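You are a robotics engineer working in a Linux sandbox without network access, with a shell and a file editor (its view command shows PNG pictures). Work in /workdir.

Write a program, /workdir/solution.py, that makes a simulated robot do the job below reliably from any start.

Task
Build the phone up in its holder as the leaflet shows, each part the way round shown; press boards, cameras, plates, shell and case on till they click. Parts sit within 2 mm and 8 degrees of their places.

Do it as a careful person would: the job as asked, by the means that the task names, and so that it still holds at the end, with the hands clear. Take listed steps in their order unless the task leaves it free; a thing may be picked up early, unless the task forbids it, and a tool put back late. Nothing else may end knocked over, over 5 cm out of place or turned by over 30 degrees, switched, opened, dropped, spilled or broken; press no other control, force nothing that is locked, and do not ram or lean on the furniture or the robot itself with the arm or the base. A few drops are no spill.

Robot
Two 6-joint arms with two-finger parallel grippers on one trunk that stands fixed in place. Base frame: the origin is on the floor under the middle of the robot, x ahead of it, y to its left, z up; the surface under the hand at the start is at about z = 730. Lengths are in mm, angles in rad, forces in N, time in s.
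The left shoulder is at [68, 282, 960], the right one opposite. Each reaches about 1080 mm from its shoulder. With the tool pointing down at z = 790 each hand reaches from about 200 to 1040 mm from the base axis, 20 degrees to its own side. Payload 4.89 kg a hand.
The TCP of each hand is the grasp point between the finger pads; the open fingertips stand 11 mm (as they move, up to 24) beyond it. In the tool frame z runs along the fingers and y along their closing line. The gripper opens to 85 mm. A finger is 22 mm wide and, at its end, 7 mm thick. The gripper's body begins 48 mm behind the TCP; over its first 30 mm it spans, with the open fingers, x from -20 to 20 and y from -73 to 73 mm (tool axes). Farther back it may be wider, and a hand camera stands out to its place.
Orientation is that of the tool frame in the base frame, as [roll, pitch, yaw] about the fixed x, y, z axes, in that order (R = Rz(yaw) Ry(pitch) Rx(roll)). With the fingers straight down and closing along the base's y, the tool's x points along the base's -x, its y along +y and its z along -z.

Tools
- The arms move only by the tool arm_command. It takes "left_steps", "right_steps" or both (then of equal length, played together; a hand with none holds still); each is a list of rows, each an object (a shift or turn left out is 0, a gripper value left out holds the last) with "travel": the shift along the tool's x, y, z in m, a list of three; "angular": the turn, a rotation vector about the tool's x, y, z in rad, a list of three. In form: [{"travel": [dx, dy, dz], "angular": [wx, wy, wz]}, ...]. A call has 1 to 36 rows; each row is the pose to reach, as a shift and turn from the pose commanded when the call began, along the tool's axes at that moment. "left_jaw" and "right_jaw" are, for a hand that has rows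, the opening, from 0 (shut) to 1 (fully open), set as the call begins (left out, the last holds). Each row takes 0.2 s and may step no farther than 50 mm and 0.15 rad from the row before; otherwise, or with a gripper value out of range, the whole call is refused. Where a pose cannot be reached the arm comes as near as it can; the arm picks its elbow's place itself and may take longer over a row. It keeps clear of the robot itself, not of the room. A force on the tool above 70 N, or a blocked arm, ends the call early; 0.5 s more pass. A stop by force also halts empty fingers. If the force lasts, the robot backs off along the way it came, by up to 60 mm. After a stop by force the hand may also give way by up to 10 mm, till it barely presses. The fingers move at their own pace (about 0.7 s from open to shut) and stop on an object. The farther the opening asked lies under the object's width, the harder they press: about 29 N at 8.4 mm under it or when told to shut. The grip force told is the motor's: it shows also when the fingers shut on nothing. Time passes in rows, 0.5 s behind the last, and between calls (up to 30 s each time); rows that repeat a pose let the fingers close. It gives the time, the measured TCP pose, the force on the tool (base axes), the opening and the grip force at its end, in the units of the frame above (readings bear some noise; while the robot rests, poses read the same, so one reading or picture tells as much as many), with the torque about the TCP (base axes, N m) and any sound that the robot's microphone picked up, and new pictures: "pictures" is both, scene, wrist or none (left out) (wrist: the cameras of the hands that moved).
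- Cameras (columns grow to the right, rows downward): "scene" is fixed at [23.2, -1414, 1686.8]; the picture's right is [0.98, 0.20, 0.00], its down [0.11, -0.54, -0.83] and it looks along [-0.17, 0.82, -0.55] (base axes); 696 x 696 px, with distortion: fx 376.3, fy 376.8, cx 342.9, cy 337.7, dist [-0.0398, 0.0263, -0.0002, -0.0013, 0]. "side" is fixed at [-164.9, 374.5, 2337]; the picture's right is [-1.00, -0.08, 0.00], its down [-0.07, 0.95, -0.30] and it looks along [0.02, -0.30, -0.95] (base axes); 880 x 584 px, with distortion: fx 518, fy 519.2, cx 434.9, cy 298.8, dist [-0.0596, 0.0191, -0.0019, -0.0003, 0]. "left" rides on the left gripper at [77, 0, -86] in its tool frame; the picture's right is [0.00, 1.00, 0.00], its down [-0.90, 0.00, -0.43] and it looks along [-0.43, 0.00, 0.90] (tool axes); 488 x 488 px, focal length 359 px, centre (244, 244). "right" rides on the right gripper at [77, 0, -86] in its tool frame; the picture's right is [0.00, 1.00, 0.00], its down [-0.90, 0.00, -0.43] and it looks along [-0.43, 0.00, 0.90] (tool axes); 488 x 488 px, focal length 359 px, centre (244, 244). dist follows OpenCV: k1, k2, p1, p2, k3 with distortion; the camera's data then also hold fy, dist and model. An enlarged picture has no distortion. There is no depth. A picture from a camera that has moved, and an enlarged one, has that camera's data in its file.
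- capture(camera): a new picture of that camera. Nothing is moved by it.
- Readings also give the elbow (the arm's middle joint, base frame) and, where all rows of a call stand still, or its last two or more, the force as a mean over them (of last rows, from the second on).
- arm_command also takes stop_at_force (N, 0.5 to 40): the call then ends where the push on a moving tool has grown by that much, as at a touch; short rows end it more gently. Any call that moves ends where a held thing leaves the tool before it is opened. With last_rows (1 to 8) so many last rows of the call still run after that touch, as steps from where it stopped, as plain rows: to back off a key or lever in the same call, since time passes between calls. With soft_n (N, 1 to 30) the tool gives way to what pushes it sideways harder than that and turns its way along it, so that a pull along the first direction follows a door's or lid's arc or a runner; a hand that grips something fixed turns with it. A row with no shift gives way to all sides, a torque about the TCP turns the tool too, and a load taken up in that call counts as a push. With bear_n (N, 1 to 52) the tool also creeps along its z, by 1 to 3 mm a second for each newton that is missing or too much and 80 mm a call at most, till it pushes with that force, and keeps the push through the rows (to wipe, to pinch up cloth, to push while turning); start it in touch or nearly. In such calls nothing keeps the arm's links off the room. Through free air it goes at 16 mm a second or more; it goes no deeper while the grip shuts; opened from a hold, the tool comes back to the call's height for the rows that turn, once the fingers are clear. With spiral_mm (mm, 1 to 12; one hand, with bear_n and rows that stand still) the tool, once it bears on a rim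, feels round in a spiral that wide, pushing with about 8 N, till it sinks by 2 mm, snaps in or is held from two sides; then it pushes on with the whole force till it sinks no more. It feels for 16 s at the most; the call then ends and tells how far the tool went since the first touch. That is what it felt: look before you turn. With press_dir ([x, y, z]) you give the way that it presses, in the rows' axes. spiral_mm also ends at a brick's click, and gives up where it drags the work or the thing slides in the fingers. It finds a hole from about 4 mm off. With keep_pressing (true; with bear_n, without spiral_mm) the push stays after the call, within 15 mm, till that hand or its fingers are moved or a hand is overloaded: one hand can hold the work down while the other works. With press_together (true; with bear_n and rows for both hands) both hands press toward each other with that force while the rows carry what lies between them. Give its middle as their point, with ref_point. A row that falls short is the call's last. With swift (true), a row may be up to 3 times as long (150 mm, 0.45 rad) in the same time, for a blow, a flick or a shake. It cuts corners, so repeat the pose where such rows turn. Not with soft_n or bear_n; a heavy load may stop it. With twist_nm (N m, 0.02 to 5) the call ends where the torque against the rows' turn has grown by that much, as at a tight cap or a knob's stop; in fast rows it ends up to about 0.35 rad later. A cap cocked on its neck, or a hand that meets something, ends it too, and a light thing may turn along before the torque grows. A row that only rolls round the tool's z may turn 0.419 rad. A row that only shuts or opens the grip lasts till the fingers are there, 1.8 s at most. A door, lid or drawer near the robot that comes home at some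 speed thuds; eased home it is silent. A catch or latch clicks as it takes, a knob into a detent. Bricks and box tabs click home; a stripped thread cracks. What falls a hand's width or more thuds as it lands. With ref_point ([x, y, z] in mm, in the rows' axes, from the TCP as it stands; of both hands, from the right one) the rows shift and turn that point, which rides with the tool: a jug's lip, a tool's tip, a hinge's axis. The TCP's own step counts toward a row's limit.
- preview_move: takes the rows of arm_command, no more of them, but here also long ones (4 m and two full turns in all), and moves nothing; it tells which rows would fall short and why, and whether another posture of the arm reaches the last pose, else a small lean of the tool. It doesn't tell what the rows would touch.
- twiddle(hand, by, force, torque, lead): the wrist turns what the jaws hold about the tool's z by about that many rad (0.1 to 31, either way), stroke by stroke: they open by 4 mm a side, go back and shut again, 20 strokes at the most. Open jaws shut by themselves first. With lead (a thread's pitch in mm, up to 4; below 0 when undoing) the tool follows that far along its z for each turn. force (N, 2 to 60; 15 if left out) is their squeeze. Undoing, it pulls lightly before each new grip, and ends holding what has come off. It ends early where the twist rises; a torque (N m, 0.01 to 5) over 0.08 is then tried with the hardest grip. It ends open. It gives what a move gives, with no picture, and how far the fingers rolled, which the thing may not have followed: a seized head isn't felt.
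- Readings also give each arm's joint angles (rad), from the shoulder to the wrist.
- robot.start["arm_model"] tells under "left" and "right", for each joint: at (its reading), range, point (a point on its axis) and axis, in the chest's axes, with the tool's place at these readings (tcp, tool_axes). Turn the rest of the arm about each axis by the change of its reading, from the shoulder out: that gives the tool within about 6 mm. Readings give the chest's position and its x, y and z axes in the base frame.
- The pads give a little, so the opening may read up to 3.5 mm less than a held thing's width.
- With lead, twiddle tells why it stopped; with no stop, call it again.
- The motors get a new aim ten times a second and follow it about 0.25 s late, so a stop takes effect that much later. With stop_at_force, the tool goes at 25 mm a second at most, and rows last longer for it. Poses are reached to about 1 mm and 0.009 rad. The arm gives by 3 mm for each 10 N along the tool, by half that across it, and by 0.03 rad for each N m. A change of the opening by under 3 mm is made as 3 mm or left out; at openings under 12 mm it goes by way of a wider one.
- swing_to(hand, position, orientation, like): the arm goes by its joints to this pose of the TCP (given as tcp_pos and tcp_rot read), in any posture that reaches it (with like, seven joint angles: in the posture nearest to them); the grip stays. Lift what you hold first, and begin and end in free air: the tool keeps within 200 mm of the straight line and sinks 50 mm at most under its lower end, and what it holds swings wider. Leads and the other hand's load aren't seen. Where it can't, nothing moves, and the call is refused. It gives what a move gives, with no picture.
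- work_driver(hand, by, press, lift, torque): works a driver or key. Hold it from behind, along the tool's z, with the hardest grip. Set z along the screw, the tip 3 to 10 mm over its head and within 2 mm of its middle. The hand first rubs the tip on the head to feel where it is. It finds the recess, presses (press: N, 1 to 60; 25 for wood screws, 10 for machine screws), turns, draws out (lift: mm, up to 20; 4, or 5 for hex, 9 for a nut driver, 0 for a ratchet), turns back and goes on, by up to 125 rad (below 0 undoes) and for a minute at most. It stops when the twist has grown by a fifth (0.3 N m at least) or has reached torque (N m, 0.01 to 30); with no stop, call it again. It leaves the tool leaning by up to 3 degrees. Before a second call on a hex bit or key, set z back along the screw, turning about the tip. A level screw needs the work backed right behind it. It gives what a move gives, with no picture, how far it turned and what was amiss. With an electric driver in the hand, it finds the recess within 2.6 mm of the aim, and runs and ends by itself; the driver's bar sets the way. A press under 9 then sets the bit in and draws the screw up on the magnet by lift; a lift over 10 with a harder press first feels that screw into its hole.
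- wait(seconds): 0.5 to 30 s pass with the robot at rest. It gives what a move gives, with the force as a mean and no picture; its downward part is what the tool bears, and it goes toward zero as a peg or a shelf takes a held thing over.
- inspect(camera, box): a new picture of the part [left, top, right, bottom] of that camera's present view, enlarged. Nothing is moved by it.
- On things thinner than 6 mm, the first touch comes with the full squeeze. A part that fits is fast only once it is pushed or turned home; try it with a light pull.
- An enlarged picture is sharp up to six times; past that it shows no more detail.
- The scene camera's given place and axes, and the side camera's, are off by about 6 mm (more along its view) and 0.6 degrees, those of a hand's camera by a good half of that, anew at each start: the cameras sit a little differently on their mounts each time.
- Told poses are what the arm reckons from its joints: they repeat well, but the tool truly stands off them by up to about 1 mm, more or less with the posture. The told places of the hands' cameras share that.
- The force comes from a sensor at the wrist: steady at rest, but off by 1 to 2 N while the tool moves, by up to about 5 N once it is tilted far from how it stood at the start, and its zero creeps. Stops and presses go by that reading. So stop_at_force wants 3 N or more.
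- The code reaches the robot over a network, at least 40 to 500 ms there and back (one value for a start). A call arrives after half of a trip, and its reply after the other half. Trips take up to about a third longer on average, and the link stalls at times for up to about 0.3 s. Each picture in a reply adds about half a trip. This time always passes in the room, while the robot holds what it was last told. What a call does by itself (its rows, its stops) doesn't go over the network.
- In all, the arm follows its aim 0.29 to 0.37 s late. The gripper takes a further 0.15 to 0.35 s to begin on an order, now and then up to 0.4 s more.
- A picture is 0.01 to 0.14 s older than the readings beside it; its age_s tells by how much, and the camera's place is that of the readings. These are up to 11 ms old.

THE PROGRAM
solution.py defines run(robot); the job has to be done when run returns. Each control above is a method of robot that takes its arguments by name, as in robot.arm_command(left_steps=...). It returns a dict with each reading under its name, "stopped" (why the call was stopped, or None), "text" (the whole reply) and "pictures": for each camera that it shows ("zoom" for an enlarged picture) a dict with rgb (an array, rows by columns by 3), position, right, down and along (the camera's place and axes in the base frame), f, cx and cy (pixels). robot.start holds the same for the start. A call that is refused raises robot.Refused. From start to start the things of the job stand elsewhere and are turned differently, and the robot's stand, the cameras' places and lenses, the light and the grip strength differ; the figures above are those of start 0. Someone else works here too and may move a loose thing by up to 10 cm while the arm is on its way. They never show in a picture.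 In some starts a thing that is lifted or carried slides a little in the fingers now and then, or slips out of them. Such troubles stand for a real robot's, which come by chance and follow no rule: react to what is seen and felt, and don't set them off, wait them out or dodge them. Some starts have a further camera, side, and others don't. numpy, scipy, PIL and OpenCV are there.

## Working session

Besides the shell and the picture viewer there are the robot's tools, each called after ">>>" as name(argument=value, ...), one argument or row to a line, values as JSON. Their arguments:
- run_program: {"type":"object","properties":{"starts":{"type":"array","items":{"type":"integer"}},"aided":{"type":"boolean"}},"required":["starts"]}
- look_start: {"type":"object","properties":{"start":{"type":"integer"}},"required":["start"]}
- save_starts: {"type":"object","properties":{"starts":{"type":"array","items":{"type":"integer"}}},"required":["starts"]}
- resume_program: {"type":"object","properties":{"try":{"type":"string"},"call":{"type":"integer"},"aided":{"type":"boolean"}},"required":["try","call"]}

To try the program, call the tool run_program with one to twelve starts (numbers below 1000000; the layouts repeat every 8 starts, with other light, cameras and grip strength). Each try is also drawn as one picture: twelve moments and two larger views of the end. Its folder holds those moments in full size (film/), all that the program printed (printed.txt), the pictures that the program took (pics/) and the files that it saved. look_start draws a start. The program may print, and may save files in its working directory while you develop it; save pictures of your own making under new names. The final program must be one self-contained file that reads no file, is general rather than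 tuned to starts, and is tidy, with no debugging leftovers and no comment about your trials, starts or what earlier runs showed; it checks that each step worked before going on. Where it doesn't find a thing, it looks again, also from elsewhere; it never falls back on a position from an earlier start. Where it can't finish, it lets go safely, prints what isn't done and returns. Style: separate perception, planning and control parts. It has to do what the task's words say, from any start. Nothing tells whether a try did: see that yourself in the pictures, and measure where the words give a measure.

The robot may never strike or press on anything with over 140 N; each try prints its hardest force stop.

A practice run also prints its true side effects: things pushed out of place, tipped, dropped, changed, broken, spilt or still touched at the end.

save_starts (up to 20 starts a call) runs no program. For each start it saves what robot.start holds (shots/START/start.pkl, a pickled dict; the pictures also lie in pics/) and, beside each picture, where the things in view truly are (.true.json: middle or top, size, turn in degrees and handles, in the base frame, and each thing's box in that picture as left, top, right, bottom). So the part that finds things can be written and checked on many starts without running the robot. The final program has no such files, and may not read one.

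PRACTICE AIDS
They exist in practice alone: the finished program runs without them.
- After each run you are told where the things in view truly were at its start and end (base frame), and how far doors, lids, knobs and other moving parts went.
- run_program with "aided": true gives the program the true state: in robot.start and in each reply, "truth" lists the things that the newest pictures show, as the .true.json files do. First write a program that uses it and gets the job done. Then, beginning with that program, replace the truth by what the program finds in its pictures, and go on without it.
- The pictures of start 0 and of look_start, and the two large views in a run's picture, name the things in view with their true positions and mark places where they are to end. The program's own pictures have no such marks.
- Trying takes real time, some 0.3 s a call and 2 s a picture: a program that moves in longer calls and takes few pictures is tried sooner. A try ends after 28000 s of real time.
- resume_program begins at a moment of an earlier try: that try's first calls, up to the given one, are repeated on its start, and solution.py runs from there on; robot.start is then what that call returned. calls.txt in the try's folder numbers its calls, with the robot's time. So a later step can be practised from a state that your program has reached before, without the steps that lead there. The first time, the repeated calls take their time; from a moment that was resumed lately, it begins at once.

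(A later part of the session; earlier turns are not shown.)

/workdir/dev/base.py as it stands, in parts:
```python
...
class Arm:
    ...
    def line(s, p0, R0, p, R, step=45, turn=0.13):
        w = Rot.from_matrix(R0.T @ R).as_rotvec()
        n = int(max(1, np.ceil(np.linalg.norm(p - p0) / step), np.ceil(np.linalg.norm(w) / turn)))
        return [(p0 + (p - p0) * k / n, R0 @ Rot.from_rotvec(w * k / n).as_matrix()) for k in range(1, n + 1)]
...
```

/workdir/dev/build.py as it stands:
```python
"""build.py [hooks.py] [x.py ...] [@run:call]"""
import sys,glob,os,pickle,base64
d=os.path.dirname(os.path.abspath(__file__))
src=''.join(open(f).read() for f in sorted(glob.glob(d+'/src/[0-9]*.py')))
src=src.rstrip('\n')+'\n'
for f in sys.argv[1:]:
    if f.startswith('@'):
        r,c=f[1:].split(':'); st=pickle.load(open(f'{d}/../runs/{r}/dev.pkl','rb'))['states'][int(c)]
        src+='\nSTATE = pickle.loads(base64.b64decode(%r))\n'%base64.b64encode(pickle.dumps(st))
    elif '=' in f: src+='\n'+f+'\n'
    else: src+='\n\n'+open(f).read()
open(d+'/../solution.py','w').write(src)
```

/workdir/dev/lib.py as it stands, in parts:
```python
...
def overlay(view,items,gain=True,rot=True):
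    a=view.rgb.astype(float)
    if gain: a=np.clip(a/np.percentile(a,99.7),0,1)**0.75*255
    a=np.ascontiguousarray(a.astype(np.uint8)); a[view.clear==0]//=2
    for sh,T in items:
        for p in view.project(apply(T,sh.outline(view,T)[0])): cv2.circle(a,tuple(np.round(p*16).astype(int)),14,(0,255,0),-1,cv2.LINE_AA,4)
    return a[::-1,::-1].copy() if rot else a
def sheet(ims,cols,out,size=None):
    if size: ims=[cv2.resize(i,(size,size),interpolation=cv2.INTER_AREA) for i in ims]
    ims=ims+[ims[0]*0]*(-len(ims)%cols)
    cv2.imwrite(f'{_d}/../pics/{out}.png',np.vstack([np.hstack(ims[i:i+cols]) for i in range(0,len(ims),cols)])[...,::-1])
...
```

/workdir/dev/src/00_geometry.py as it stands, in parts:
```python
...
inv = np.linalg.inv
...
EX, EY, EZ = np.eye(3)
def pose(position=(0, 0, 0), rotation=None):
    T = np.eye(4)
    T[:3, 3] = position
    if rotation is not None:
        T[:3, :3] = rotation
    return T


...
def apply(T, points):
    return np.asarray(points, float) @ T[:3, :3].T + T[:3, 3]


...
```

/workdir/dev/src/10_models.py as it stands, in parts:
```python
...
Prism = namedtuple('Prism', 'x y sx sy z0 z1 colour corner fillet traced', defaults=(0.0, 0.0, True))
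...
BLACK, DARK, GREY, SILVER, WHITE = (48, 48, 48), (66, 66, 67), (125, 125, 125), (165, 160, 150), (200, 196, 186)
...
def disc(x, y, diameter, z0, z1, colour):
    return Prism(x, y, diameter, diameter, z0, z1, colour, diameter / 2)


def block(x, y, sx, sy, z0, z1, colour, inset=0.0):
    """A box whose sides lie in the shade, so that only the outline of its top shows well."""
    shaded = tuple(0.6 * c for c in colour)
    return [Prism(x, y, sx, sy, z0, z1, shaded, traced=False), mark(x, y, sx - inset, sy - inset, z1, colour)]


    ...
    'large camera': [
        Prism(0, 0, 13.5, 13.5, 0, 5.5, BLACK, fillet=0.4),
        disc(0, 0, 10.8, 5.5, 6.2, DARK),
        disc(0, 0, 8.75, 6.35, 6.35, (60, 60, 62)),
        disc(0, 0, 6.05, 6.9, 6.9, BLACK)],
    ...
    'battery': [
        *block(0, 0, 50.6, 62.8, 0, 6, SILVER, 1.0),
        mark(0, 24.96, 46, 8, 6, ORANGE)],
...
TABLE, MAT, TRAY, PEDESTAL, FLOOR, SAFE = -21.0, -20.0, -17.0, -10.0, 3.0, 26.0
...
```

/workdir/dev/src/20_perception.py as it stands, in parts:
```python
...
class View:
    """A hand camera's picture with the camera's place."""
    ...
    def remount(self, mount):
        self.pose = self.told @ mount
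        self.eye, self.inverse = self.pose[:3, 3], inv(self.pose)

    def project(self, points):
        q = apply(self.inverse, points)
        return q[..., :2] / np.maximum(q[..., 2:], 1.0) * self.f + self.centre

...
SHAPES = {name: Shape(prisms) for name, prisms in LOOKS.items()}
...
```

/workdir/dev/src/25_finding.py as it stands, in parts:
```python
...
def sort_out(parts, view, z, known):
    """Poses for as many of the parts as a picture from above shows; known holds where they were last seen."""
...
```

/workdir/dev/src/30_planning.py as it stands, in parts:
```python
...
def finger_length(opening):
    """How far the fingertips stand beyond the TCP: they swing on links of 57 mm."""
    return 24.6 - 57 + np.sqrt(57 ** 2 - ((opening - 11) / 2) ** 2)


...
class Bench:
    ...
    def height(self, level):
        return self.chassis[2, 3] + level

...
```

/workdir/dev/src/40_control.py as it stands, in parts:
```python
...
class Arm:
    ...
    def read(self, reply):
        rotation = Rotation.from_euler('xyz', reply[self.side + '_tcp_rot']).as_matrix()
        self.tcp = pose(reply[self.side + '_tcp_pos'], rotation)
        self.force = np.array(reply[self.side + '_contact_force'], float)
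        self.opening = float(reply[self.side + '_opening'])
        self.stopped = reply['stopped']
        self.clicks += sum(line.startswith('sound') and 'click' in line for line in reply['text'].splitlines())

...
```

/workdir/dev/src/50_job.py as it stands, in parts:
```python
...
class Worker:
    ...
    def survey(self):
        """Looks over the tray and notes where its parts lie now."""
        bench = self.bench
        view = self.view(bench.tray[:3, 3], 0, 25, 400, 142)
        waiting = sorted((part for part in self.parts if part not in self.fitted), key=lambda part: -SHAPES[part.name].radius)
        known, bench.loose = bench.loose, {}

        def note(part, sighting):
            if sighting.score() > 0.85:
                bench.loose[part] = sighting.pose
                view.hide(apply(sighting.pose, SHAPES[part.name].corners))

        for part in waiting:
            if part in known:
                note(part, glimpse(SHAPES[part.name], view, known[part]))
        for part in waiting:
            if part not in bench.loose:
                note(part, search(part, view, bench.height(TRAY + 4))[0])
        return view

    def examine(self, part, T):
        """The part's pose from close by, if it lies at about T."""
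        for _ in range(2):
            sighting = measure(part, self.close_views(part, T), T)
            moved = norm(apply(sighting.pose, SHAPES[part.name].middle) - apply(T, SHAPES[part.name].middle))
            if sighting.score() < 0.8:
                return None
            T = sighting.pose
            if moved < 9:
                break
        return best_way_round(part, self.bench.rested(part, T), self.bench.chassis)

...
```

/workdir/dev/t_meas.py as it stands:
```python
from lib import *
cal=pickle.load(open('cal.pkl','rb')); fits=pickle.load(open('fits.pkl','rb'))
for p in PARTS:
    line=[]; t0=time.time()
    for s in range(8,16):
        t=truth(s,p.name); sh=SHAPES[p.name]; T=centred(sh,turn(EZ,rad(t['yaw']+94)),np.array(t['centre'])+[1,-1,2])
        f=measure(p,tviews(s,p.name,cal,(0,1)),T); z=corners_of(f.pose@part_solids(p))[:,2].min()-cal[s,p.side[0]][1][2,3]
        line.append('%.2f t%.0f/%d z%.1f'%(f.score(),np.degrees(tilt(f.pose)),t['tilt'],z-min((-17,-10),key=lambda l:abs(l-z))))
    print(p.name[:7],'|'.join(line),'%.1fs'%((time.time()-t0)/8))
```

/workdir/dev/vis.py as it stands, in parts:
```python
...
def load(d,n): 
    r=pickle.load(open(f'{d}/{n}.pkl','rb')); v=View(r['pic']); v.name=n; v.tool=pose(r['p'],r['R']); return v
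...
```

```bash
cd /workdir/dev; cat > sub.py <<'E'
def sub(f,a,b):
    f='/workdir/dev/src/'+f if not f.endswith('hooks.py') else '/workdir/dev/hooks.py'
    s=open(f).read(); assert s.count(a)==1,(f,s.count(a),a); open(f,'w').write(s.replace(a,b))
def cut(f,a,b,new):
    f='/workdir/dev/src/'+f
    s=open(f).read(); i=s.index(a); j=s.index(b,i) if b else len(s); open(f,'w').write(s[:i]+new+s[j:])
M,P,F,PL,C,J='10_models.py','20_perception.py','25_finding.py','30_planning.py','40_control.py','50_job.py'
E
python - <<'E'
from sub import *
sub(M,"""        Prism(0, 0, 13.5, 13.5, 0, 5.5, BLACK, fillet=0.4),
        disc(0, 0, 10.8, 5.5, 6.2, DARK),
        disc(0, 0, 8.75, 6.35, 6.35, (60, 60, 62)),""","""        Prism(0, 0, 13.5, 13.5, 0, 5.9, BLACK, fillet=0.4),
        disc(0, 0, 10.8, 5.9, 6.3, DARK),
        disc(0, 0, 8.75, 6.4, 6.4, (60, 60, 62)),""")
sub(M,"        *block(0, 0, 50.6, 62.8, 0, 6, SILVER, 1.0),","        Prism(0, 0, 50.55, 62.65, 0, 6, SILVER, fillet=1.0),")
cut(J,"        waiting = sorted((part for part in self.parts","    def examine",'''        waiting = [part for part in self.parts if part not in self.fitted]
        bench.loose = sort_out(waiting, view, bench.height(TRAY + 4), bench.loose)

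''')
E
python t_fit.py >/dev/null; (timeout 280 python t_plan.py > /tmp/a.txt & timeout 280 python t_meas.py > /tmp/b.txt; wait; cat /tmp/a.txt; grep -E "large|batt|vibr" /tmp/b.txt) 2>&1 | cut -c1-200
```

```text
0 main boar t  0 cost  2.0 w 26.2 slack 2.5 at [ 0.   0.  -1.4] pick yaw    0 lean  0 -> [-7. 39.  5.] [0 0 1] yaw   -0 lean  0 drop 3.7 1.9s
0 large cam t  0 cost  0.9 w 13.5 slack 2.5 at [4.7 0.  3.5] pick yaw    0 lean  0 -> [19. 54.  3.] [0 0 1] yaw   -0 lean  0 drop 1.2 1.0s
0 small cam t  0 cost  3.5 w 10.1 slack 2.5 at [ 0.  -5.8  4.3] pick yaw  -90 lean 12 -> [19. 40.  3.] [0 0 1] yaw  -90 lean 12 drop 3.0 1.7s
0 vibration t  0 cost  3.6 w  7.0 slack 2.5 at [4.7 0.  3.5] pick yaw    0 lean  0 -> [19. 30.  3.] [0 0 1] yaw   -0 lean  0 drop 3.6 0.8s
0 earpiece  t  0 cost  1.8 w  7.2 slack 2.5 at [-6.3  0.   3. ] pick yaw   -7 lean  0 -> [-0. 58.  3.] [0 0 1] yaw   -0 lean  0 drop 2.5 0.7s
0 charging  t 22 cost  2.4 w 22.1 slack 2.5 at [0.  6.3 0. ] pick yaw   88 lean  3 -> [-140.  195.  -10.] [0 0 1] yaw   90 lean 25 drop 0.0 2.2s
0 charging  t  0 cost  6.9 w 18.8 slack 2.5 at [10.5  0.  -1.4] pick yaw   -0 lean  0 -> [-13. -51.   3.] [0 0 1] yaw   -0 lean  0 drop 6.2 1.3s
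0 loudspeak t  0 cost  1.8 w 18.8 slack 2.5 at [-9.1  0.   3. ] pick yaw   -2 lean  0 -> [ 12. -51.   3.] [0 0 1] yaw   -0 lean  0 drop 1.8 0.8s
0 battery   t  0 cost  1.3 w 50.5 slack 2.5 at [ 0.  -0.   3.6] pick yaw  -90 lean  0 -> [ 0. -8.  3.] [0 0 1] yaw  -90 lean  0 drop 1.1 1.5s
0 board shi t 18 cost  3.3 w 26.1 slack 2.5 at [ 0.7  0.  -1. ] pick yaw   -4 lean 18 -> [-7. 39.  8.] [0 0 1] yaw   -0 lean  0 drop 2.2 0.9s
0 antenna p t  0 cost  2.4 w 18.8 slack 2.5 at [ 0.  0. -1.] pick yaw   -0 lean  0 -> [ -0. -51.   8.] [0 0 1] yaw   -0 lean  0 drop 2.0 0.9s
0 rear shel t  0 cost  0.6 w 57.2 slack 2.5 at [0.  0.  2.5] pick yaw   90 lean  0 -> [ 0. -0.  6.] [0 0 1] yaw   90 lean  0 drop 0.0 0.9s
0 bumper ca t  0 cost  0.6 w 61.0 slack 2.5 at [0.  0.  7.5] pick yaw   84 lean  0 -> [0. 0. 2.] [0 0 1] yaw   90 lean  0 drop 0.0 0.7s
1 main boar t 24 cost  1.5 w 34.2 slack 2.5 at [ 0.   4.2 -0.7] pick yaw  -89 lean 12 -> [-50. 195. -10.] [0 0 1] yaw  -90 lean 12 drop 0.0 2.1s
1 main boar t  0 cost  2.0 w 26.2 slack 2.5 at [ 0.   0.  -1.4] pick yaw    0 lean  0 -> [-7. 39.  5.] [0 0 1] yaw    0 lean  0 drop 3.7 1.7s
1 charging  t 23 cost  1.9 w 22.1 slack 2.5 at [ 0.  -0.7 -1.4] pick yaw  -90 lean 11 -> [-140.  195.  -10.] [0 0 1] yaw  -90 lean 12 drop 0.0 2.2s
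1 charging  t  0 cost  0.2 w 18.8 slack 2.5 at [ 0.   0.  -2.1] pick yaw    0 lean  0 -> [-140.  195.  -10.] [0 0 1] yaw    0 lean  0 drop 0.0 2.1s
1 charging  t  0 cost  0.2 w 18.8 slack 2.5 at [ 0.   0.  -2.1] pick yaw    0 lean  0 -> [-140.  195.  -10.] [0 0 1] yaw    0 lean  0 drop 0.0 2.1s
1 charging  t  0 cost  0.2 w 18.8 slack 2.5 at [ 0.   0.  -2.1] pick yaw    0 lean  0 -> [-140.  195.  -10.] [0 0 1] yaw    0 lean  0 drop 0.0 1.9s
1 charging  t  0 cost  0.2 w 18.8 slack 2.5 at [ 0.   0.  -2.1] pick yaw    0 lean  0 -> [-140.  195.  -10.] [0 0 1] yaw    0 lean  0 drop 0.0 1.8s
1 board shi t 15 cost  0.9 w 26.1 slack 2.5 at [-4.2  0.  -0.7] pick yaw  -15 lean  3 -> [-140.  255.  -10.] [0 0 1] yaw    0 lean 12 drop 0.0 1.0s
1 board shi t  0 cost  2.6 w 26.1 slack 2.5 at [ 0.  0. -1.] pick yaw    0 lean  0 -> [-7. 39.  8.] [0 0 1] yaw    0 lean  0 drop 2.2 0.9s
2 main boar t 17 cost  3.1 w 26.2 slack 2.5 at [-0.7  0.  -1. ] pick yaw    6 lean 17 -> [-7. 39.  5.] [0 0 1] yaw    0 lean  0 drop 3.4 1.6s
2 charging  t  0 cost  6.9 w 18.8 slack 2.5 at [10.5  0.  -1.4] pick yaw    0 lean  0 -> [-13. -51.   3.] [0 0 1] yaw    0 lean  0 drop 6.2 1.7s
3 charging  t  0 cost  7.4 w 18.8 slack 1.7 at [0.  0.  0.4] pick yaw   -3 lean  0 -> [-140.  195.  -10.] [0 0 1] yaw    0 lean  0 drop 0.0 2.2s
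3 charging  t  0 cost  6.9 w 18.8 slack 2.5 at [10.5  0.  -1.4] pick yaw    0 lean  0 -> [-13. -51.   3.] [0 0 1] yaw    0 lean  0 drop 6.2 1.3s
3 loudspeak t  0 cost  0.5 w 24.8 slack 2.5 at [ 0.  -2.8  2.3] pick yaw   90 lean  0 -> [-140.  255.  -10.] [0 0 1] yaw   90 lean  0 drop 0.0 1.0s
3 loudspeak t  0 cost  1.8 w 18.8 slack 2.5 at [-9.1  0.   3. ] pick yaw    0 lean  0 -> [ 12. -51.   3.] [0 0 1] yaw    0 lean  0 drop 1.7 0.9s
3 board shi t 28 cost  1.9 w 34.1 slack 2.5 at [ 0.   3.5 -0.7] pick yaw  -87 lean 17 -> [-140.  255.  -10.] [0 0 1] yaw  -90 lean 12 drop 0.0 1.4s
3 board shi t  0 cost  2.6 w 26.1 slack 2.5 at [ 0.  0. -1.] pick yaw    0 lean  0 -> [-7. 39.  8.] [0 0 1] yaw    0 lean  0 drop 2.2 1.3s
3 antenna p t 10 cost  2.7 w 18.8 slack 2.5 at [ 0.  0. -1.] pick yaw   -0 lean 10 -> [ -0. -51.   8.] [0 0 1] yaw    0 lean  0 drop 2.0 1.0s
4 charging  t  0 cost  7.4 w 18.8 slack 1.7 at [0.  0.  0.4] pick yaw   26 lean  0 -> [-140.  195.  -10.] [0 0 1] yaw    0 lean  0 drop 0.0 2.8s
4 charging  t  0 cost  6.9 w 18.8 slack 2.5 at [10.5  0.  -1.4] pick yaw    0 lean  0 -> [-13. -51.   3.] [0 0 1] yaw    0 lean  0 drop 6.2 1.4s
4 loudspeak t  0 cost -0.3 w 18.8 slack 2.5 at [0.  0.  2.3] pick yaw   -3 lean  0 -> [-140.  255.  -10.] [0 0 1] yaw    0 lean  0 drop 0.0 1.1s
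4 loudspeak t  0 cost  1.8 w 18.8 slack 2.5 at [-9.1  0.   3. ] pick yaw    0 lean  0 -> [ 12. -51.   3.] [0 0 1] yaw    0 lean  0 drop 1.8 0.9s
4 board shi t 19 cost  1.5 w 34.1 slack 2.5 at [ 0.   4.2 -0.7] pick yaw  -79 lean  7 -> [-140.  255.  -10.] [0 0 1] yaw  -90 lean 12 drop 0.0 1.3s
4 board shi t  0 cost  2.6 w 26.1 slack 2.5 at [ 0.  0. -1.] pick yaw    0 lean  0 -> [-7. 39.  8.] [0 0 1] yaw    0 lean  0 drop 2.2 1.1s
4 antenna p t 18 cost  1.6 w 49.0 slack 2.5 at [ 0.   2.1 -1.4] pick yaw   81 lean  7 -> [-50. 255. -10.] [0 0 1] yaw   90 lean 12 drop 0.0 1.1s
4 antenna p t  0 cost  2.4 w 18.8 slack 2.5 at [ 0.  0. -1.] pick yaw    0 lean  0 -> [  0. -51.   8.] [0 0 1] yaw    0 lean  0 drop 2.0 1.0s
5 main boar t 20 cost  1.4 w 34.2 slack 2.5 at [ 0.  -4.2 -0.7] pick yaw   89 lean  8 -> [-50. 195. -10.] [0 0 1] yaw   90 lean 12 drop 0.0 2.7s
5 main boar t  0 cost  2.0 w 26.2 slack 2.5 at [ 0.   0.  -1.4] pick yaw   -0 lean  0 -> [-7. 39.  5.] [0 0 1] yaw   -0 lean  0 drop 3.7 2.0s
5 earpiece  t 20 cost  1.0 w  7.2 slack 2.5 at [0.  0.  2.6] pick yaw   29 lean 20 -> [-140.  140.  -10.] [0 0 1] yaw   -0 lean  0 drop 0.0 1.1s
5 earpiece  t  0 cost  1.8 w  7.2 slack 2.5 at [-6.3  0.   3. ] pick yaw   -0 lean  0 -> [ 0. 58.  3.] [0 0 1] yaw   -0 lean  0 drop 2.6 1.0s
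5 board shi t 21 cost  1.6 w 34.1 slack 2.5 at [ 0.  -4.2 -0.7] pick yaw   87 lean  9 -> [-140.  255.  -10.] [0 0 1] yaw   90 lean 12 drop 0.0 2.1s
5 board shi t  0 cost  2.6 w 26.1 slack 2.5 at [ 0.  0. -1.] pick yaw   -0 lean  0 -> [-7. 39.  8.] [0 0 1] yaw   -0 lean  0 drop 2.2 1.1s
6 earpiece  t180 cost -2.7 w 15.2 slack 2.5 at [0.  1.3 3.1] pick yaw   91 lean  0 -> [-140.  195.   -5.] [ 0  0 -1] yaw   -0 lean  0 drop 0.0 1.7s
6 earpiece  t180 cost  1.6 w 15.2 slack 2.5 at [ 0.  -1.5  4.5] pick yaw   -0 lean 40 -> [-137.  195.   -6.] [0 1 0] yaw   -0 lean 50 drop 0.0 1.1s
6 earpiece  t 90 cost  5.0 w 15.2 slack 2.5 at [0.  1.2 2.8] pick yaw   -0 lean 40 -> [-140.  140.  -10.] [0 0 1] yaw  -90 lean 50 drop 0.0 0.9s
6 earpiece  t  0 cost  1.8 w  7.2 slack 2.5 at [-6.3  0.   3. ] pick yaw    0 lean  0 -> [-0. 58.  3.] [0 0 1] yaw    0 lean  0 drop 2.6 0.9s
6 loudspeak t  0 cost  0.5 w 24.8 slack 2.5 at [ 0.  -3.5  2.3] pick yaw   89 lean  0 -> [-140.  255.  -10.] [0 0 1] yaw   90 lean  0 drop 0.0 1.1s
6 loudspeak t  0 cost  1.8 w 18.8 slack 2.5 at [-9.1  0.   3. ] pick yaw    0 lean  0 -> [ 12. -51.   3.] [0 0 1] yaw    0 lean  0 drop 1.8 1.0s
7 earpiece  t  0 cost  0.4 w  7.2 slack 2.5 at [2.8 0.  2.3] pick yaw  -29 lean  0 -> [-140.  140.  -10.] [0 0 1] yaw   -0 lean  0 drop 0.0 1.1s
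7 earpiece  t  0 cost  1.8 w  7.2 slack 2.5 at [-6.3  0.   3. ] pick yaw   -0 lean  0 -> [-0. 58.  3.] [0 0 1] yaw   -0 lean  0 drop 2.5 1.0s
7 charging  t  0 cost  7.4 w 18.8 slack 1.7 at [0.  0.  0.4] pick yaw   10 lean  0 -> [-140.  195.  -10.] [0 0 1] yaw   -0 lean  0 drop 0.0 2.7s
7 charging  t  0 cost  6.9 w 18.8 slack 2.5 at [10.5  0.  -1.4] pick yaw   -0 lean  0 -> [-13. -51.   3.] [0 0 1] yaw   -0 lean  0 drop 6.2 1.3s
7 board shi t  0 cost  0.8 w 34.1 slack 2.5 at [ 0.  -0.  -2.1] pick yaw  -87 lean  0 -> [-140.  255.  -10.] [0 0 1] yaw   90 lean  0 drop 0.0 1.8s
7 board shi t  0 cost  2.6 w 26.1 slack 2.5 at [ 0.  0. -1.] pick yaw   -0 lean  0 -> [-7. 39.  8.] [0 0 1] yaw   -0 lean  0 drop 2.2 1.0s
large c 1.18 t0/0 z0.2|1.16 t0/0 z0.3|1.19 t0/0 z0.5|1.09 t0/0 z0.2|1.17 t0/0 z0.4|1.17 t0/0 z0.5|1.10 t0/0 z0.1|1.11 t0/0 z-0.2 0.8s
vibrati 1.21 t0/0 z0.3|1.27 t14/0 z0.3|1.30 t0/0 z0.4|1.29 t0/0 z-0.4|1.24 t0/0 z0.2|1.23 t0/0 z0.4|1.23 t0/0 z-0.1|1.18 t0/0 z-0.0 0.5s
battery 1.25 t0/0 z-0.4|1.30 t0/0 z-0.9|1.29 t0/0 z-0.4|1.28 t0/0 z0.4|1.26 t0/0 z-0.2|1.35 t0/0 z-0.5|1.19 t0/0 z0.7|1.25 t0/0 z-0.3 0.4s
```

```bash
cd /workdir/dev; python build.py hooks.py "SKIP=('SIM carrier',)"; python -c "import ast;ast.parse(open('../solution.py').read())"
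```

```text
(no output)
```

>>> run_program(
  starts=[2],
  aided=true,
)

```text
start 2: the program ran to its end; ended at 286 s after 173 calls; force stops 0; side effects: none; picture: runs/009_start2/film.png
truly, at the start (base frame, mm): earpiece middle [585.0, 151.0, 736.0], turned -110.0 degrees; loudspeaker middle [480.0, 189.0, 736.0], turned -81.0 degrees; lithium battery middle [630.0, -165.0, 743.0], turned -90.0 degrees; sim carrier middle [634.0, -238.0, 737.0], turned -104.0 degrees; main board middle [549.0, 197.0, 740.0], turned -84.0 degrees; board shield middle [620.0, 195.0, 741.0], turned -90.0 degrees; large camera middle [440.0, 195.0, 744.0], turned -90.0 degrees; small camera middle [530.0, 140.0, 743.0], turned -90.0 degrees; charging board middle [620.0, 140.0, 742.0], turned -90.0 degrees; antenna plate middle [549.0, 255.0, 741.0], turned -90.0 degrees; rear shell middle [440.0, -200.0, 743.0], turned -90.0 degrees; bumper case middle [535.0, -200.0, 745.0], turned -90.0 degrees; precision driver middle [626.0, 351.0, 795.0], turned -90.0 degrees; precision driver middle [662.0, 351.0, 795.0], turned -90.0 degrees; precision driver middle [626.0, 387.0, 795.0], turned -90.0 degrees; precision driver middle [662.0, 387.0, 795.0], turned -90.0 degrees
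truly, at the end (base frame, mm): vibration motor middle [440.0, 140.0, 743.0], turned -90.0 degrees; earpiece middle [585.0, 151.0, 736.0], turned -110.0 degrees; loudspeaker middle [480.0, 189.0, 736.0], turned -81.0 degrees; lithium battery middle [630.0, -165.0, 743.0], turned -90.0 degrees; sim carrier middle [634.0, -238.0, 737.0], turned -104.0 degrees; main board middle [573.0, 39.0, 757.0], turned -90.0 degrees; board shield middle [620.0, 195.0, 741.0], turned -90.0 degrees; large camera middle [599.0, 54.0, 757.0], turned -90.0 degrees; small camera middle [599.0, 40.0, 756.0], turned -90.0 degrees; charging board middle [620.0, 140.0, 742.0], turned -90.0 degrees; antenna plate middle [549.0, 255.0, 741.0], turned -90.0 degrees; rear shell middle [440.0, -200.0, 743.0], turned -90.0 degrees; bumper case middle [535.0, -200.0, 745.0], turned -90.0 degrees; phone chassis middle [580.0, 0.0, 755.0], turned -90.0 degrees; phone leaflet middle [809.0, 56.0, 863.0], turned -87.0 degrees; precision driver middle [626.0, 351.0, 795.0], turned -90.0 degrees
9740794 [-1.7  1.2  3.6] 0
  press 40 -0.19999999999743068 [-2.6  1.4  5. ] 0
~~~~~~~~~~~~^^^^^^^^^
  File "solution.py", line 1186, in close_views
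    return [self.view(middle, 0, pitch, 200 + shape.radius / 2, shape.radius + 11) for pitch in (27, -10)]
            ~~~~~~~~~^^^^^^^^^^^^^^^^^^^^^^^^^^^^^^^^^^^^^^^^^^^^^^^^^^^^^^^^^^^^^
  File "solution.py", line 1180, in view
    self.travel(viewpoint(point, frame @ upright(yaw, pitch), distance), WIDEST)
    ~~~~~~~~~~~^^^^^^^^^^^^^^^^^^^^^^^^^^^^^^^^^^^^^^^^^^^^^^^^^^^^^^^^^^^^^^^^^
  File "solution.py", line 1172, in travel
    self.arm.travel(target, self.bench.height(SAFE) if self.bench else TABLE_HEIGHT + 100, jaw)
    ~~~~~~~~~~~~~~~^^^^^^^^^^^^^^^^^^^^^^^^^^^^^^^^^^^^^^^^^^^^^^^^^^^^^^^^^^^^^^^^^^^^^^^^^^^^
  File "solution.py", line 1108, in travel
    raise Trouble(f'the {self.side} arm did not get where it was sent ({self.stopped})')
<run_path>.Trouble: the left arm did not get where it was sent (None)

end call 173 cpu 22
............................................................................................................................................................................................................................................................................................................................................................................................................................................................................................................................................................................................................................................................................................................................................................................................................................................................................................................................................................................................................................................................................................................................................................................................................................................................................................................................................................................................................................................................................................................................................................
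```

```bash
cd /workdir; cut -c1-200 runs/009_start2/printed.txt | head -120; sed -n 40,75p runs/009_start2/calls.txt | cut -c1-200
```

```text
bearings right [580.19  -0.23 750.86] stretch -1.39 tray [ -46.95 -196.65  -16.97] [ 0. -0.  0.]
bearings left [579.48   1.07 749.75] stretch -0.18 tray [-45.82 198.87 -16.98] [ 0.  0. -0.]
== main board (call 33, cpu 3)
 #39 measure 0.87/0.89 [-30.8 196.8 -11.9] [ 1.5 16.3  6.4]
 plan 0.7 w 26.2 slack 2.5 at [ 4.2  0.  -0.7] pick 6/5 -> [-48. 196. -10.] 0/12
 #42 follow 0.82/0.71 [-0.28  0.05 -0.1 ] [-0.3  0.1 -0.1] open 31.3
 #48 in_hand 0.68/0.64 [ 1.6   1.17 -0.48] [-0.1  0.6  1. ] open 26.4
  drop 0.0 left -0.3 [0.  0.1 0.5] [-0.36  0.03 -0.28]
 #53 in_hand 0.64/0.58 [-0.08 -0.07  0.36] [-0.2 -0.9 -0.1] open 26.0
 #62 measure 0.88/0.77 [-49.2 196.6 -10. ] [ 0.  -0.  -0.5]
 plan 2.0 w 26.2 slack 2.5 at [ 0.   0.  -1.4] pick -0/0 -> [-7. 39.  5.] 0/0
 #65 follow 0.81/0.65 [-0.06 -0.05 -0.02] [ 0.3 -0.3  0.1] open 31.3
 #71 in_hand 0.65/0.55 [ 0.43  1.22 -0.01] [-0.5 -1.5  0. ] open 26.0
  drop 3.7 left -0.1 [ 0.  -0.1 -0.1] [-0.25 -0.18  3.55]
 #76 in_hand 0.64/0.57 [0.36 0.02 0.08] [ 0.  0. -0.] open 26.0
 #83 measure 0.85/0.78 seat [ 0.02 -0.1   1.49] [-0.  -0.   0.4]
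  touch 1.7500000000013642 0
  press 12 1.7500000000013642 [-0.2  0.   1.9] 0
  #88 heard: snap
  press 22 0.4500000000014097 [-0.2 -0.3  2.4] 0
  press 32 0.350000000001387 [-0.5 -0.1  3. ] 0
  press 40 0.350000000001387 [-1.3  0.3  4.9] 0
 #96 measure 0.87/0.75 seat [ 0.11 -0.29 -0.04] [ 0.  -0.   0.3]
== large camera (call 96, cpu 14)
 #102 measure 0.69/0.86 [-139.7  195.3   -9.9] [ 0.  -0.   0.1]
 plan 0.9 w 13.5 slack 2.5 at [4.7 0.  3.5] pick 0/0 -> [19. 54.  3.] 0/0
 #105 follow 0.78/0.88 [-0.11  0.06  0.07] [ 0.  -0.2 -0.1] open 18.4
 #111 in_hand 0.63/0.81 [-0.8   1.52  1.64] [4.2 0.6 0.7] open 13.6
  drop 4.5 left -0.5 [-0.8 -0.6  0.1] [-0.16  0.04  4.04]
 #116 in_hand 0.61/0.78 [ 3.61 -0.01 -5.3 ] [-0.5 -0.6 -0.5] open 13.6
 #123 measure 0.63/0.86 seat [ 0.49 -0.17  1.74] [ 0.  -0.  -1.2]
  touch 1.3000000000031378 0
  press 12 1.200000000003115 [ 0.1 -0.2  1.3] 0
  #128 heard: snap
  press 22 0.10000000000309228 [-0.6 -0.2  1.9] 0
  press 32 0.10000000000309228 [-1.   0.2  2.4] 0
  press 40 0.10000000000309228 [-0.7  0.2  3.8] 0
 #136 measure 0.67/0.86 seat [ 0.51 -0.38  0.03] [-0.  -0.  -0.6]
== small camera (call 136, cpu 19)
 #142 measure 0.85/0.74 [-49.8 140.2 -10.4] [0.  0.  0.1]
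 plan 3.5 w 10.1 slack 2.5 at [ 0.  -5.8  4.3] pick -90/12 -> [19. 40.  3.] -90/12
 #145 follow 0.88/0.43 [-0.01 -0.01  0.05] [0.4 0.  0.1] open 15.6
 #151 in_hand 0.59/0.52 [-0.5  -0.24  0.11] [ 0.3 -0.3 -1.1] open 10.0
  drop 3.9 left 0.1 [-0.4 -0.5  3.7] [ 1.04 -0.1   4.02]
 #156 in_hand 0.65/0.54 [-0.13 -4.83 -4.54] [-3.8  0.8  1. ] open 10.0
 #163 measure 0.82/0.69 seat [-0.49  0.24  1.12] [-0.   0.   0.3]
  touch 1.5000000000026148 0
  press 12 1.400000000002592 [ 0.  -0.1  1.7] 0
  #168 heard: snap
  press 22 -0.39999999999736247 [-5.  3. 22.] 0
  press 32 -0.09999999999740794 [-1.7  1.2  3.6] 0
  press 40 -0.19999999999743068 [-2.6  1.4  5. ] 0
~~~~~~~~~~~~^^^^^^^^^
  File "solution.py", line 1186, in close_views
    return [self.view(middle, 0, pitch, 200 + shape.radius / 2, shape.radius + 11) for pitch in (27, -10)]
            ~~~~~~~~~^^^^^^^^^^^^^^^^^^^^^^^^^^^^^^^^^^^^^^^^^^^^^^^^^^^^^^^^^^^^^
  File "solution.py", line 1180, in view
    self.travel(viewpoint(point, frame @ upright(yaw, pitch), distance), WIDEST)
    ~~~~~~~~~~~^^^^^^^^^^^^^^^^^^^^^^^^^^^^^^^^^^^^^^^^^^^^^^^^^^^^^^^^^^^^^^^^^
  File "solution.py", line 1172, in travel
    self.arm.travel(target, self.bench.height(SAFE) if self.bench else TABLE_HEIGHT + 100, jaw)
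    ~~~~~~~~~~~~~~~^^^^^^^^^^^^^^^^^^^^^^^^^^^^^^^^^^^^^^^^^^^^^^^^^^^^^^^^^^^^^^^^^^^^^^^^^^^^
  File "solution.py", line 1108, in travel
    raise Trouble(f'the {self.side} arm did not get where it was sent ({self.stopped})')
<run_path>.Trouble: the left arm did not get where it was sent (None)

end call 173 cpu 22
........................................................................................................................................................................................................
40 72.9 s arm_command
41 74.2 s arm_command
42 74.3 s inspect
43 76.5 s arm_command
44 77.8 s arm_command
45 80.3 s arm_command
46 81.6 s arm_command
47 85.2 s arm_command
48 85.2 s inspect
49 87.4 s arm_command
50 88.7 s arm_command
51 89.8 s arm_command
52 91.1 s arm_command
53 91.2 s inspect
54 93.5 s arm_command
55 94.8 s arm_command
56 96.2 s arm_command
57 98.3 s arm_command
58 98.3 s inspect
59 100.6 s arm_command
60 100.6 s inspect
61 102.8 s arm_command
62 102.9 s inspect
63 107.1 s arm_command
64 108.5 s arm_command
65 108.5 s inspect
66 110.3 s arm_command
67 111.6 s arm_command
68 113.8 s arm_command
69 115.1 s arm_command
70 119.6 s arm_command
71 119.7 s inspect
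72 121.0 s arm_command
73 122.3 s arm_command
74 123.5 s arm_command
75 124.8 s arm_command
```

```bash
cd /workdir/dev; cat >> lib.py <<'E'
import json
from PIL import Image
def rundir(r): return f'{_d}/../runs/{r}'
def recs(r): return pickle.load(open(rundir(r)+'/dev.pkl','rb'))['rec']
def rview(r,e,k=0):
    n=e['calls'][k]; f=(glob.glob(rundir(r)+f'/pics/{n:03d}_*.png') or [None])[0]
    j=json.load(open(f[:-4]+'.json')); j['rgb']=np.array(Image.open(f).convert('RGB')); v=View(j,np.eye(4)); v.remount(inv(v.told)@e['poses'][k])
    if e['clear']: v.clear=np.unpackbits(e['clear'][k])[:v.clear.size].reshape(v.clear.shape)
    return v
def label(im,t):
    im=np.ascontiguousarray(im); cv2.putText(im,t,(4,18),0,.6,(255,255,0),2); return im
E
cat > show.py <<'E'
"""show.py run call [call...]: overlays of the records at these calls"""
from lib import *
r=sys.argv[1]; want=[int(c) for c in sys.argv[2:]]; ims=[]
for e in recs(r):
    for k,c in enumerate(e['calls']):
        if e['calls'][-1] in want:
            v=rview(r,e,k); ims.append(label(overlay(v,[(SHAPES[e['part']],e['out'])]),'%d %s'%(c,e['kind'])))
n=len(ims); sheet(ims,4 if n>6 else min(n,3),'a',400 if n>6 else 520)
E
ls ../runs/009_start2/pics | head -8; cat ../runs/009_start2/pics/042_zoom.json; python show.py 009_start2 42 48 53 65 71 76 105 111 116 145 151 156
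```

```text
000_left.json
000_left.png
000_right.json
000_right.png
000_scene.json
000_scene.png
000_side.json
000_side.pngcat: ../runs/009_start2/pics/042_zoom.json: No such file or directory
Traceback (most recent call last):
  File "/workdir/dev/show.py", line 7, in <module>
    v=rview(r,e,k); ims.append(label(overlay(v,[(SHAPES[e['part']],e['out'])]),'%d %s'%(c,e['kind'])))
  File "/workdir/dev/lib.py", line 29, in rview
    j=json.load(open(f[:-4]+'.json')); j['rgb']=np.array(Image.open(f).convert('RGB')); v=View(j,np.eye(4)); v.remount(inv(v.told)@e['poses'][k])
                     ~^^^^^
TypeError: 'NoneType' object is not subscriptable
```

View /workdir/pics/a.png

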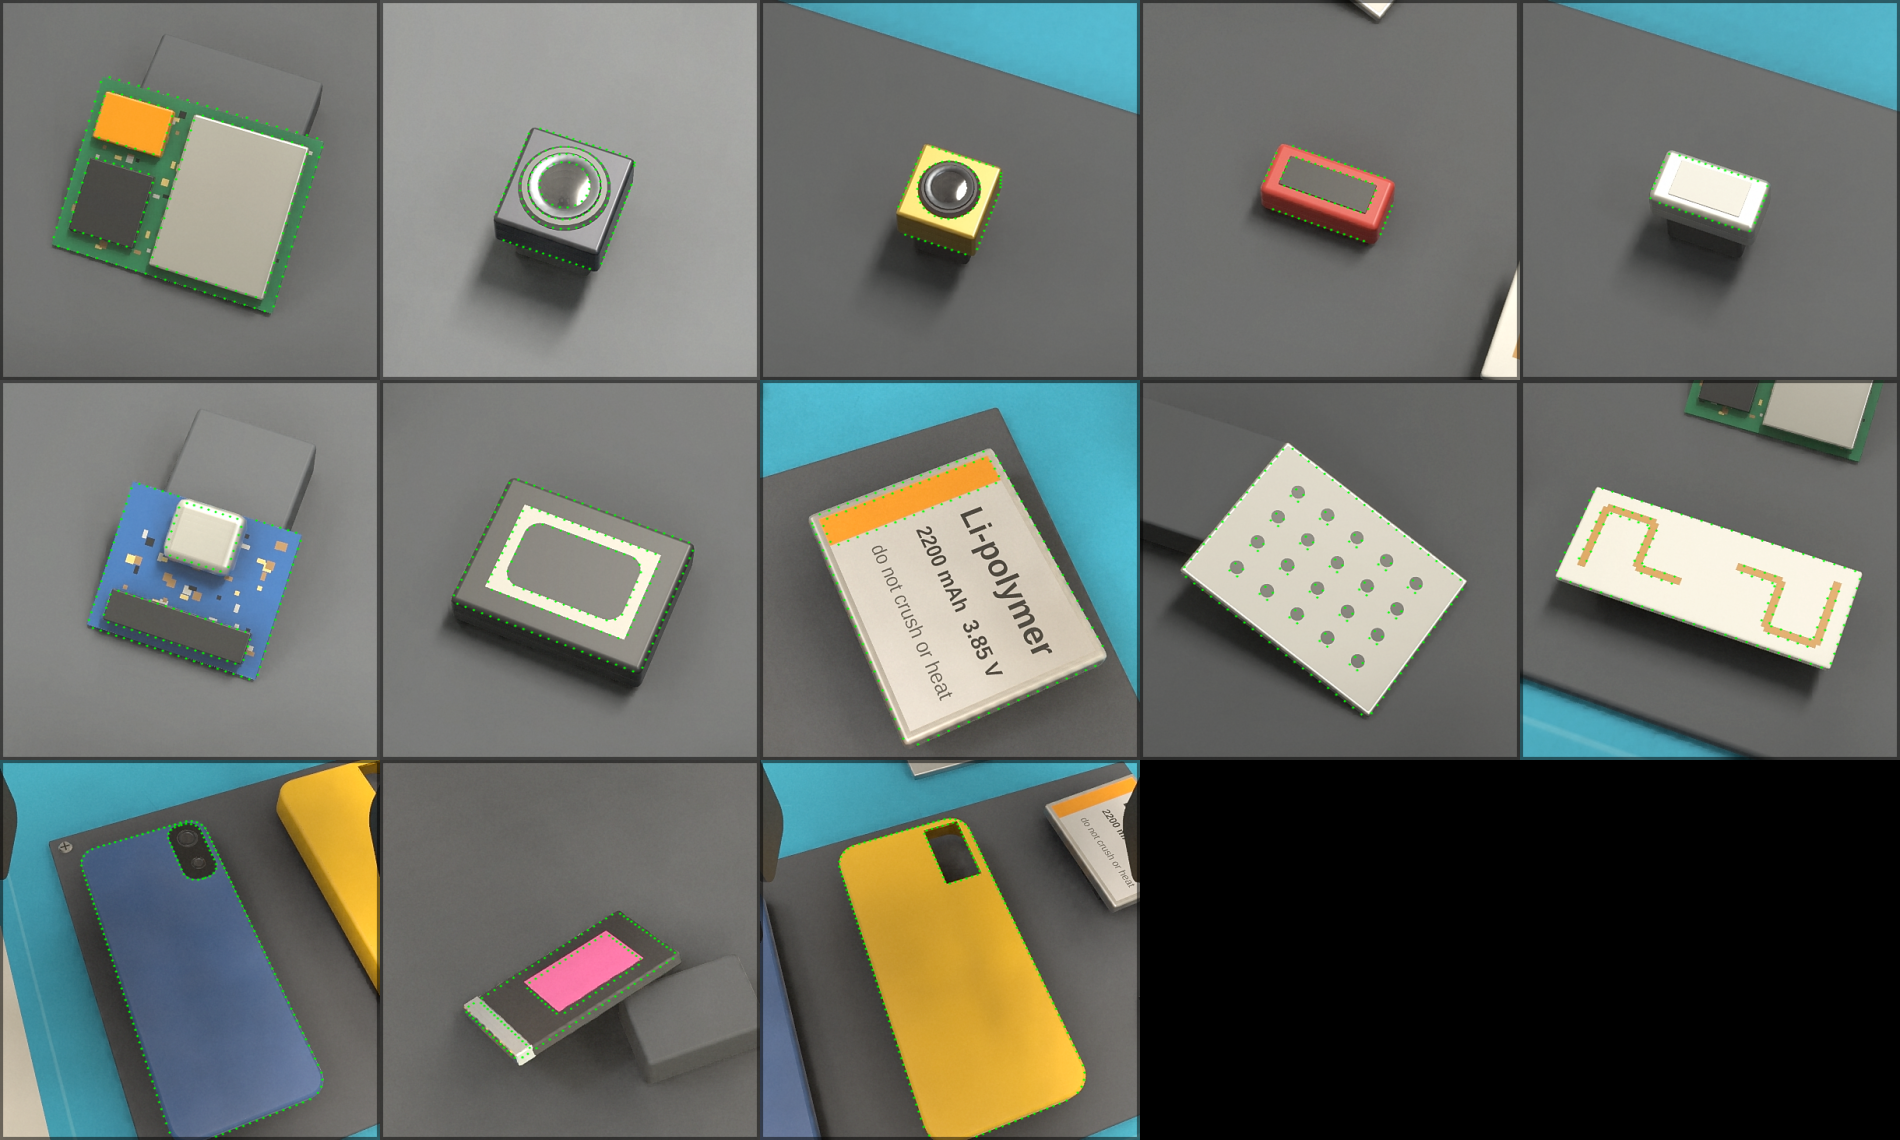

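```bash
cd /workdir/runs/009_start2; ls pics | grep png | tr '\n' ' '; cat pics/$(ls pics | grep zoom.json | tail -1); grep -c . calls.txt; grep -E "inspect|capture" calls.txt | awk '{printf $1" "}'
```

```text
000_left.png 000_right.png 000_scene.png 000_side.png 002_right.png 004_zoom.png 007_zoom.png 009_zoom.png 012_zoom.png 019_right.png 023_left.png 026_zoom.png 028_zoom.png 031_zoom.png 034_zoom.png 041_left.png 044_zoom.png 047_zoom.png 049_zoom.png 053_zoom.png 060_zoom.png 066_zoom.png 072_zoom.png 075_zoom.png 077_zoom.png 081_zoom.png 088_zoom.png 094_zoom.png 100_zoom.png 102_zoom.png 116_zoom.png 118_zoom.png 120_zoom.png 123_zoom.png 125_zoom.png 129_zoom.png 136_zoom.png 141_zoom.png 147_zoom.png 149_zoom.png 162_zoom.png 164_zoom.png 166_zoom.png 169_zoom.png 171_zoom.png 174_zoom.png 181_zoom.png 186_zoom.png 192_zoom.png 194_zoom.png {"position": [480.2, 42.0, 919.3], "right": [-0.0023, 1.0, 0.0045], "down": [0.8167, -0.0008, 0.577], "along": [0.577, 0.0049, -0.8167], "f": 2134.6, "cx": 220.2, "cy": 291.6, "age_s": 0.089}173
2 4 6 8 10 16 19 21 23 25 27 33 35 37 39 42 48 53 58 60 62 65 71 76 81 83 94 96 98 100 102 105 111 116 121 123 134 136 138 140 142 145 151 156 161 163 
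```

```bash
cd /workdir/dev; python - <<'E'
s=open('lib.py').read()
s=s.replace("""n=e['calls'][k]; f=(glob.glob(rundir(r)+f'/pics/{n:03d}_*.png') or [None])[0]""","f=picfile(r,e['calls'][k])")
s+='''def picfile(r,n):
    calls=[int(l.split()[0]) for l in open(rundir(r)+'/calls.txt') if 'inspect' in l or 'capture' in l]
    files=sorted((f for f in glob.glob(rundir(r)+'/pics/*.png') if not os.path.basename(f).startswith('000')),key=lambda f:int(os.path.basename(f).split('_')[0]))
    return files[calls.index(n)-(len(calls)-len(files))]
'''
open('lib.py','w').write(s)
E
python show.py 009_start2 42 48 53 65 71 76 105 111 116 145 151 156
```

```text
(no output)
```

View /workdir/pics/a.png

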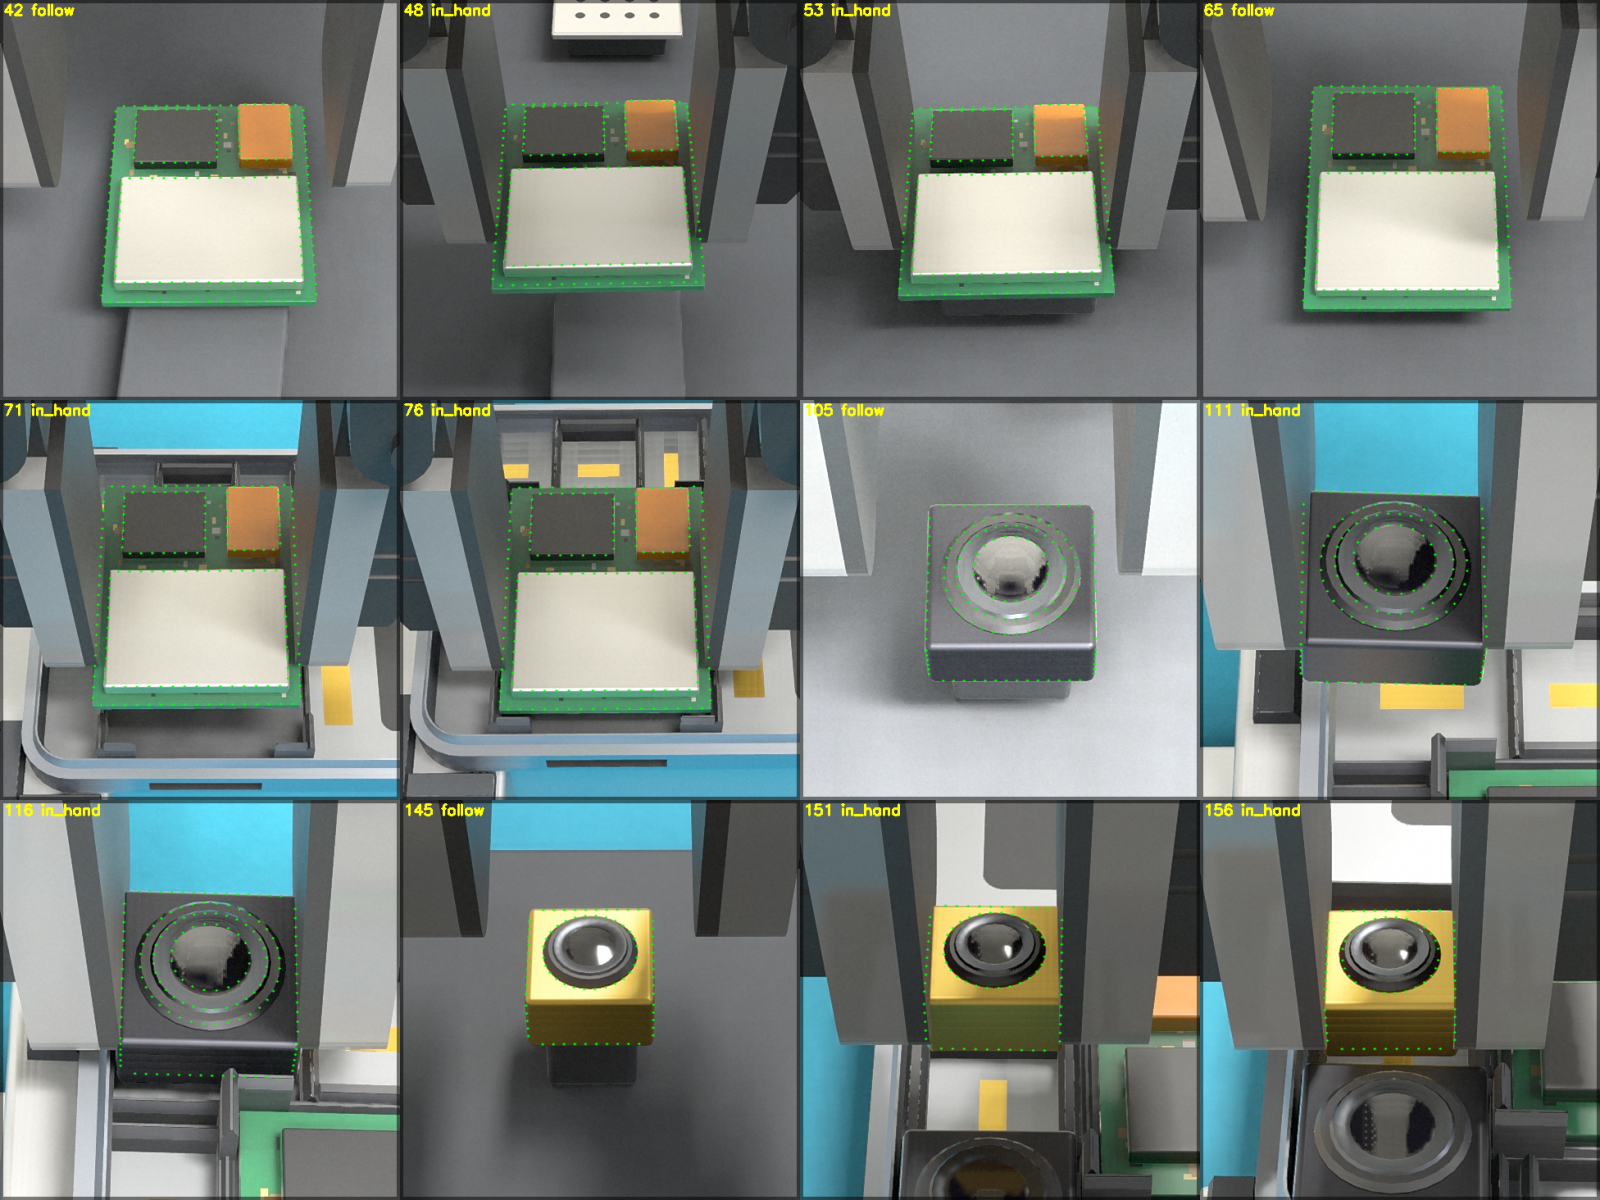

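```bash
cd /workdir/dev; cat >> lib.py <<'E'
def rectify(v,F,a,b,s=20,grid=1):
    """the plane z=0 of frame F, x range a (to the right), y range b (upwards)"""
    X,Y=np.meshgrid(np.arange(a[0],a[1],1/s),np.arange(b[1],b[0],-1/s)); px=v.project(apply(F,np.dstack([X,Y,0*X]))).astype(np.float32)
    im=cv2.remap(v.rgb,px[...,0],px[...,1],cv2.INTER_CUBIC).astype(float); im=np.ascontiguousarray((np.clip(im/np.percentile(im,99.5),0,1)**.7*255).astype(np.uint8))
    for x in range(int(np.ceil(a[0])),int(a[1]),grid):
        u=int((x-a[0])*s); cv2.line(im,(u,0),(u,14 if x%5==0 else 6),(255,0,0),1)
        if x%5==0: cv2.putText(im,str(x),(u-8,28),0,.45,(255,0,0),1)
    for y in range(int(np.ceil(b[0])),int(b[1]),grid):
        u=int((b[1]-y)*s); cv2.line(im,(0,u),(14 if y%5==0 else 6,u),(255,0,0),1)
        if y%5==0: cv2.putText(im,str(y),(16,u+4),0,.45,(255,0,0),1)
    return im
E
cat > t_v.py <<'E'
from lib import *
r='009_start2'; R={e['calls'][-1]:e for e in recs(r)}; ims=[]
for c in (71,76):
    e=R[c]; v=rview(r,e); F=e['chassis']@pose((-28.6,0,0),np.c_[EY,EZ,EX]); ims.append(rectify(v,F,(22,56),(-4,12),23))
for c,w in ((111,13.6),(145,15.6)):
    e=R[c]; v=rview(r,e); F=e['tool']@pose((11,0,finger_length(w)-.18),np.c_[EY,-EZ,-EX]); ims.append(rectify(v,F,(-17,17),(-4,12),23))
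sheet(ims,2,'a')
E
python t_v.py
```

```text
(no output)
```

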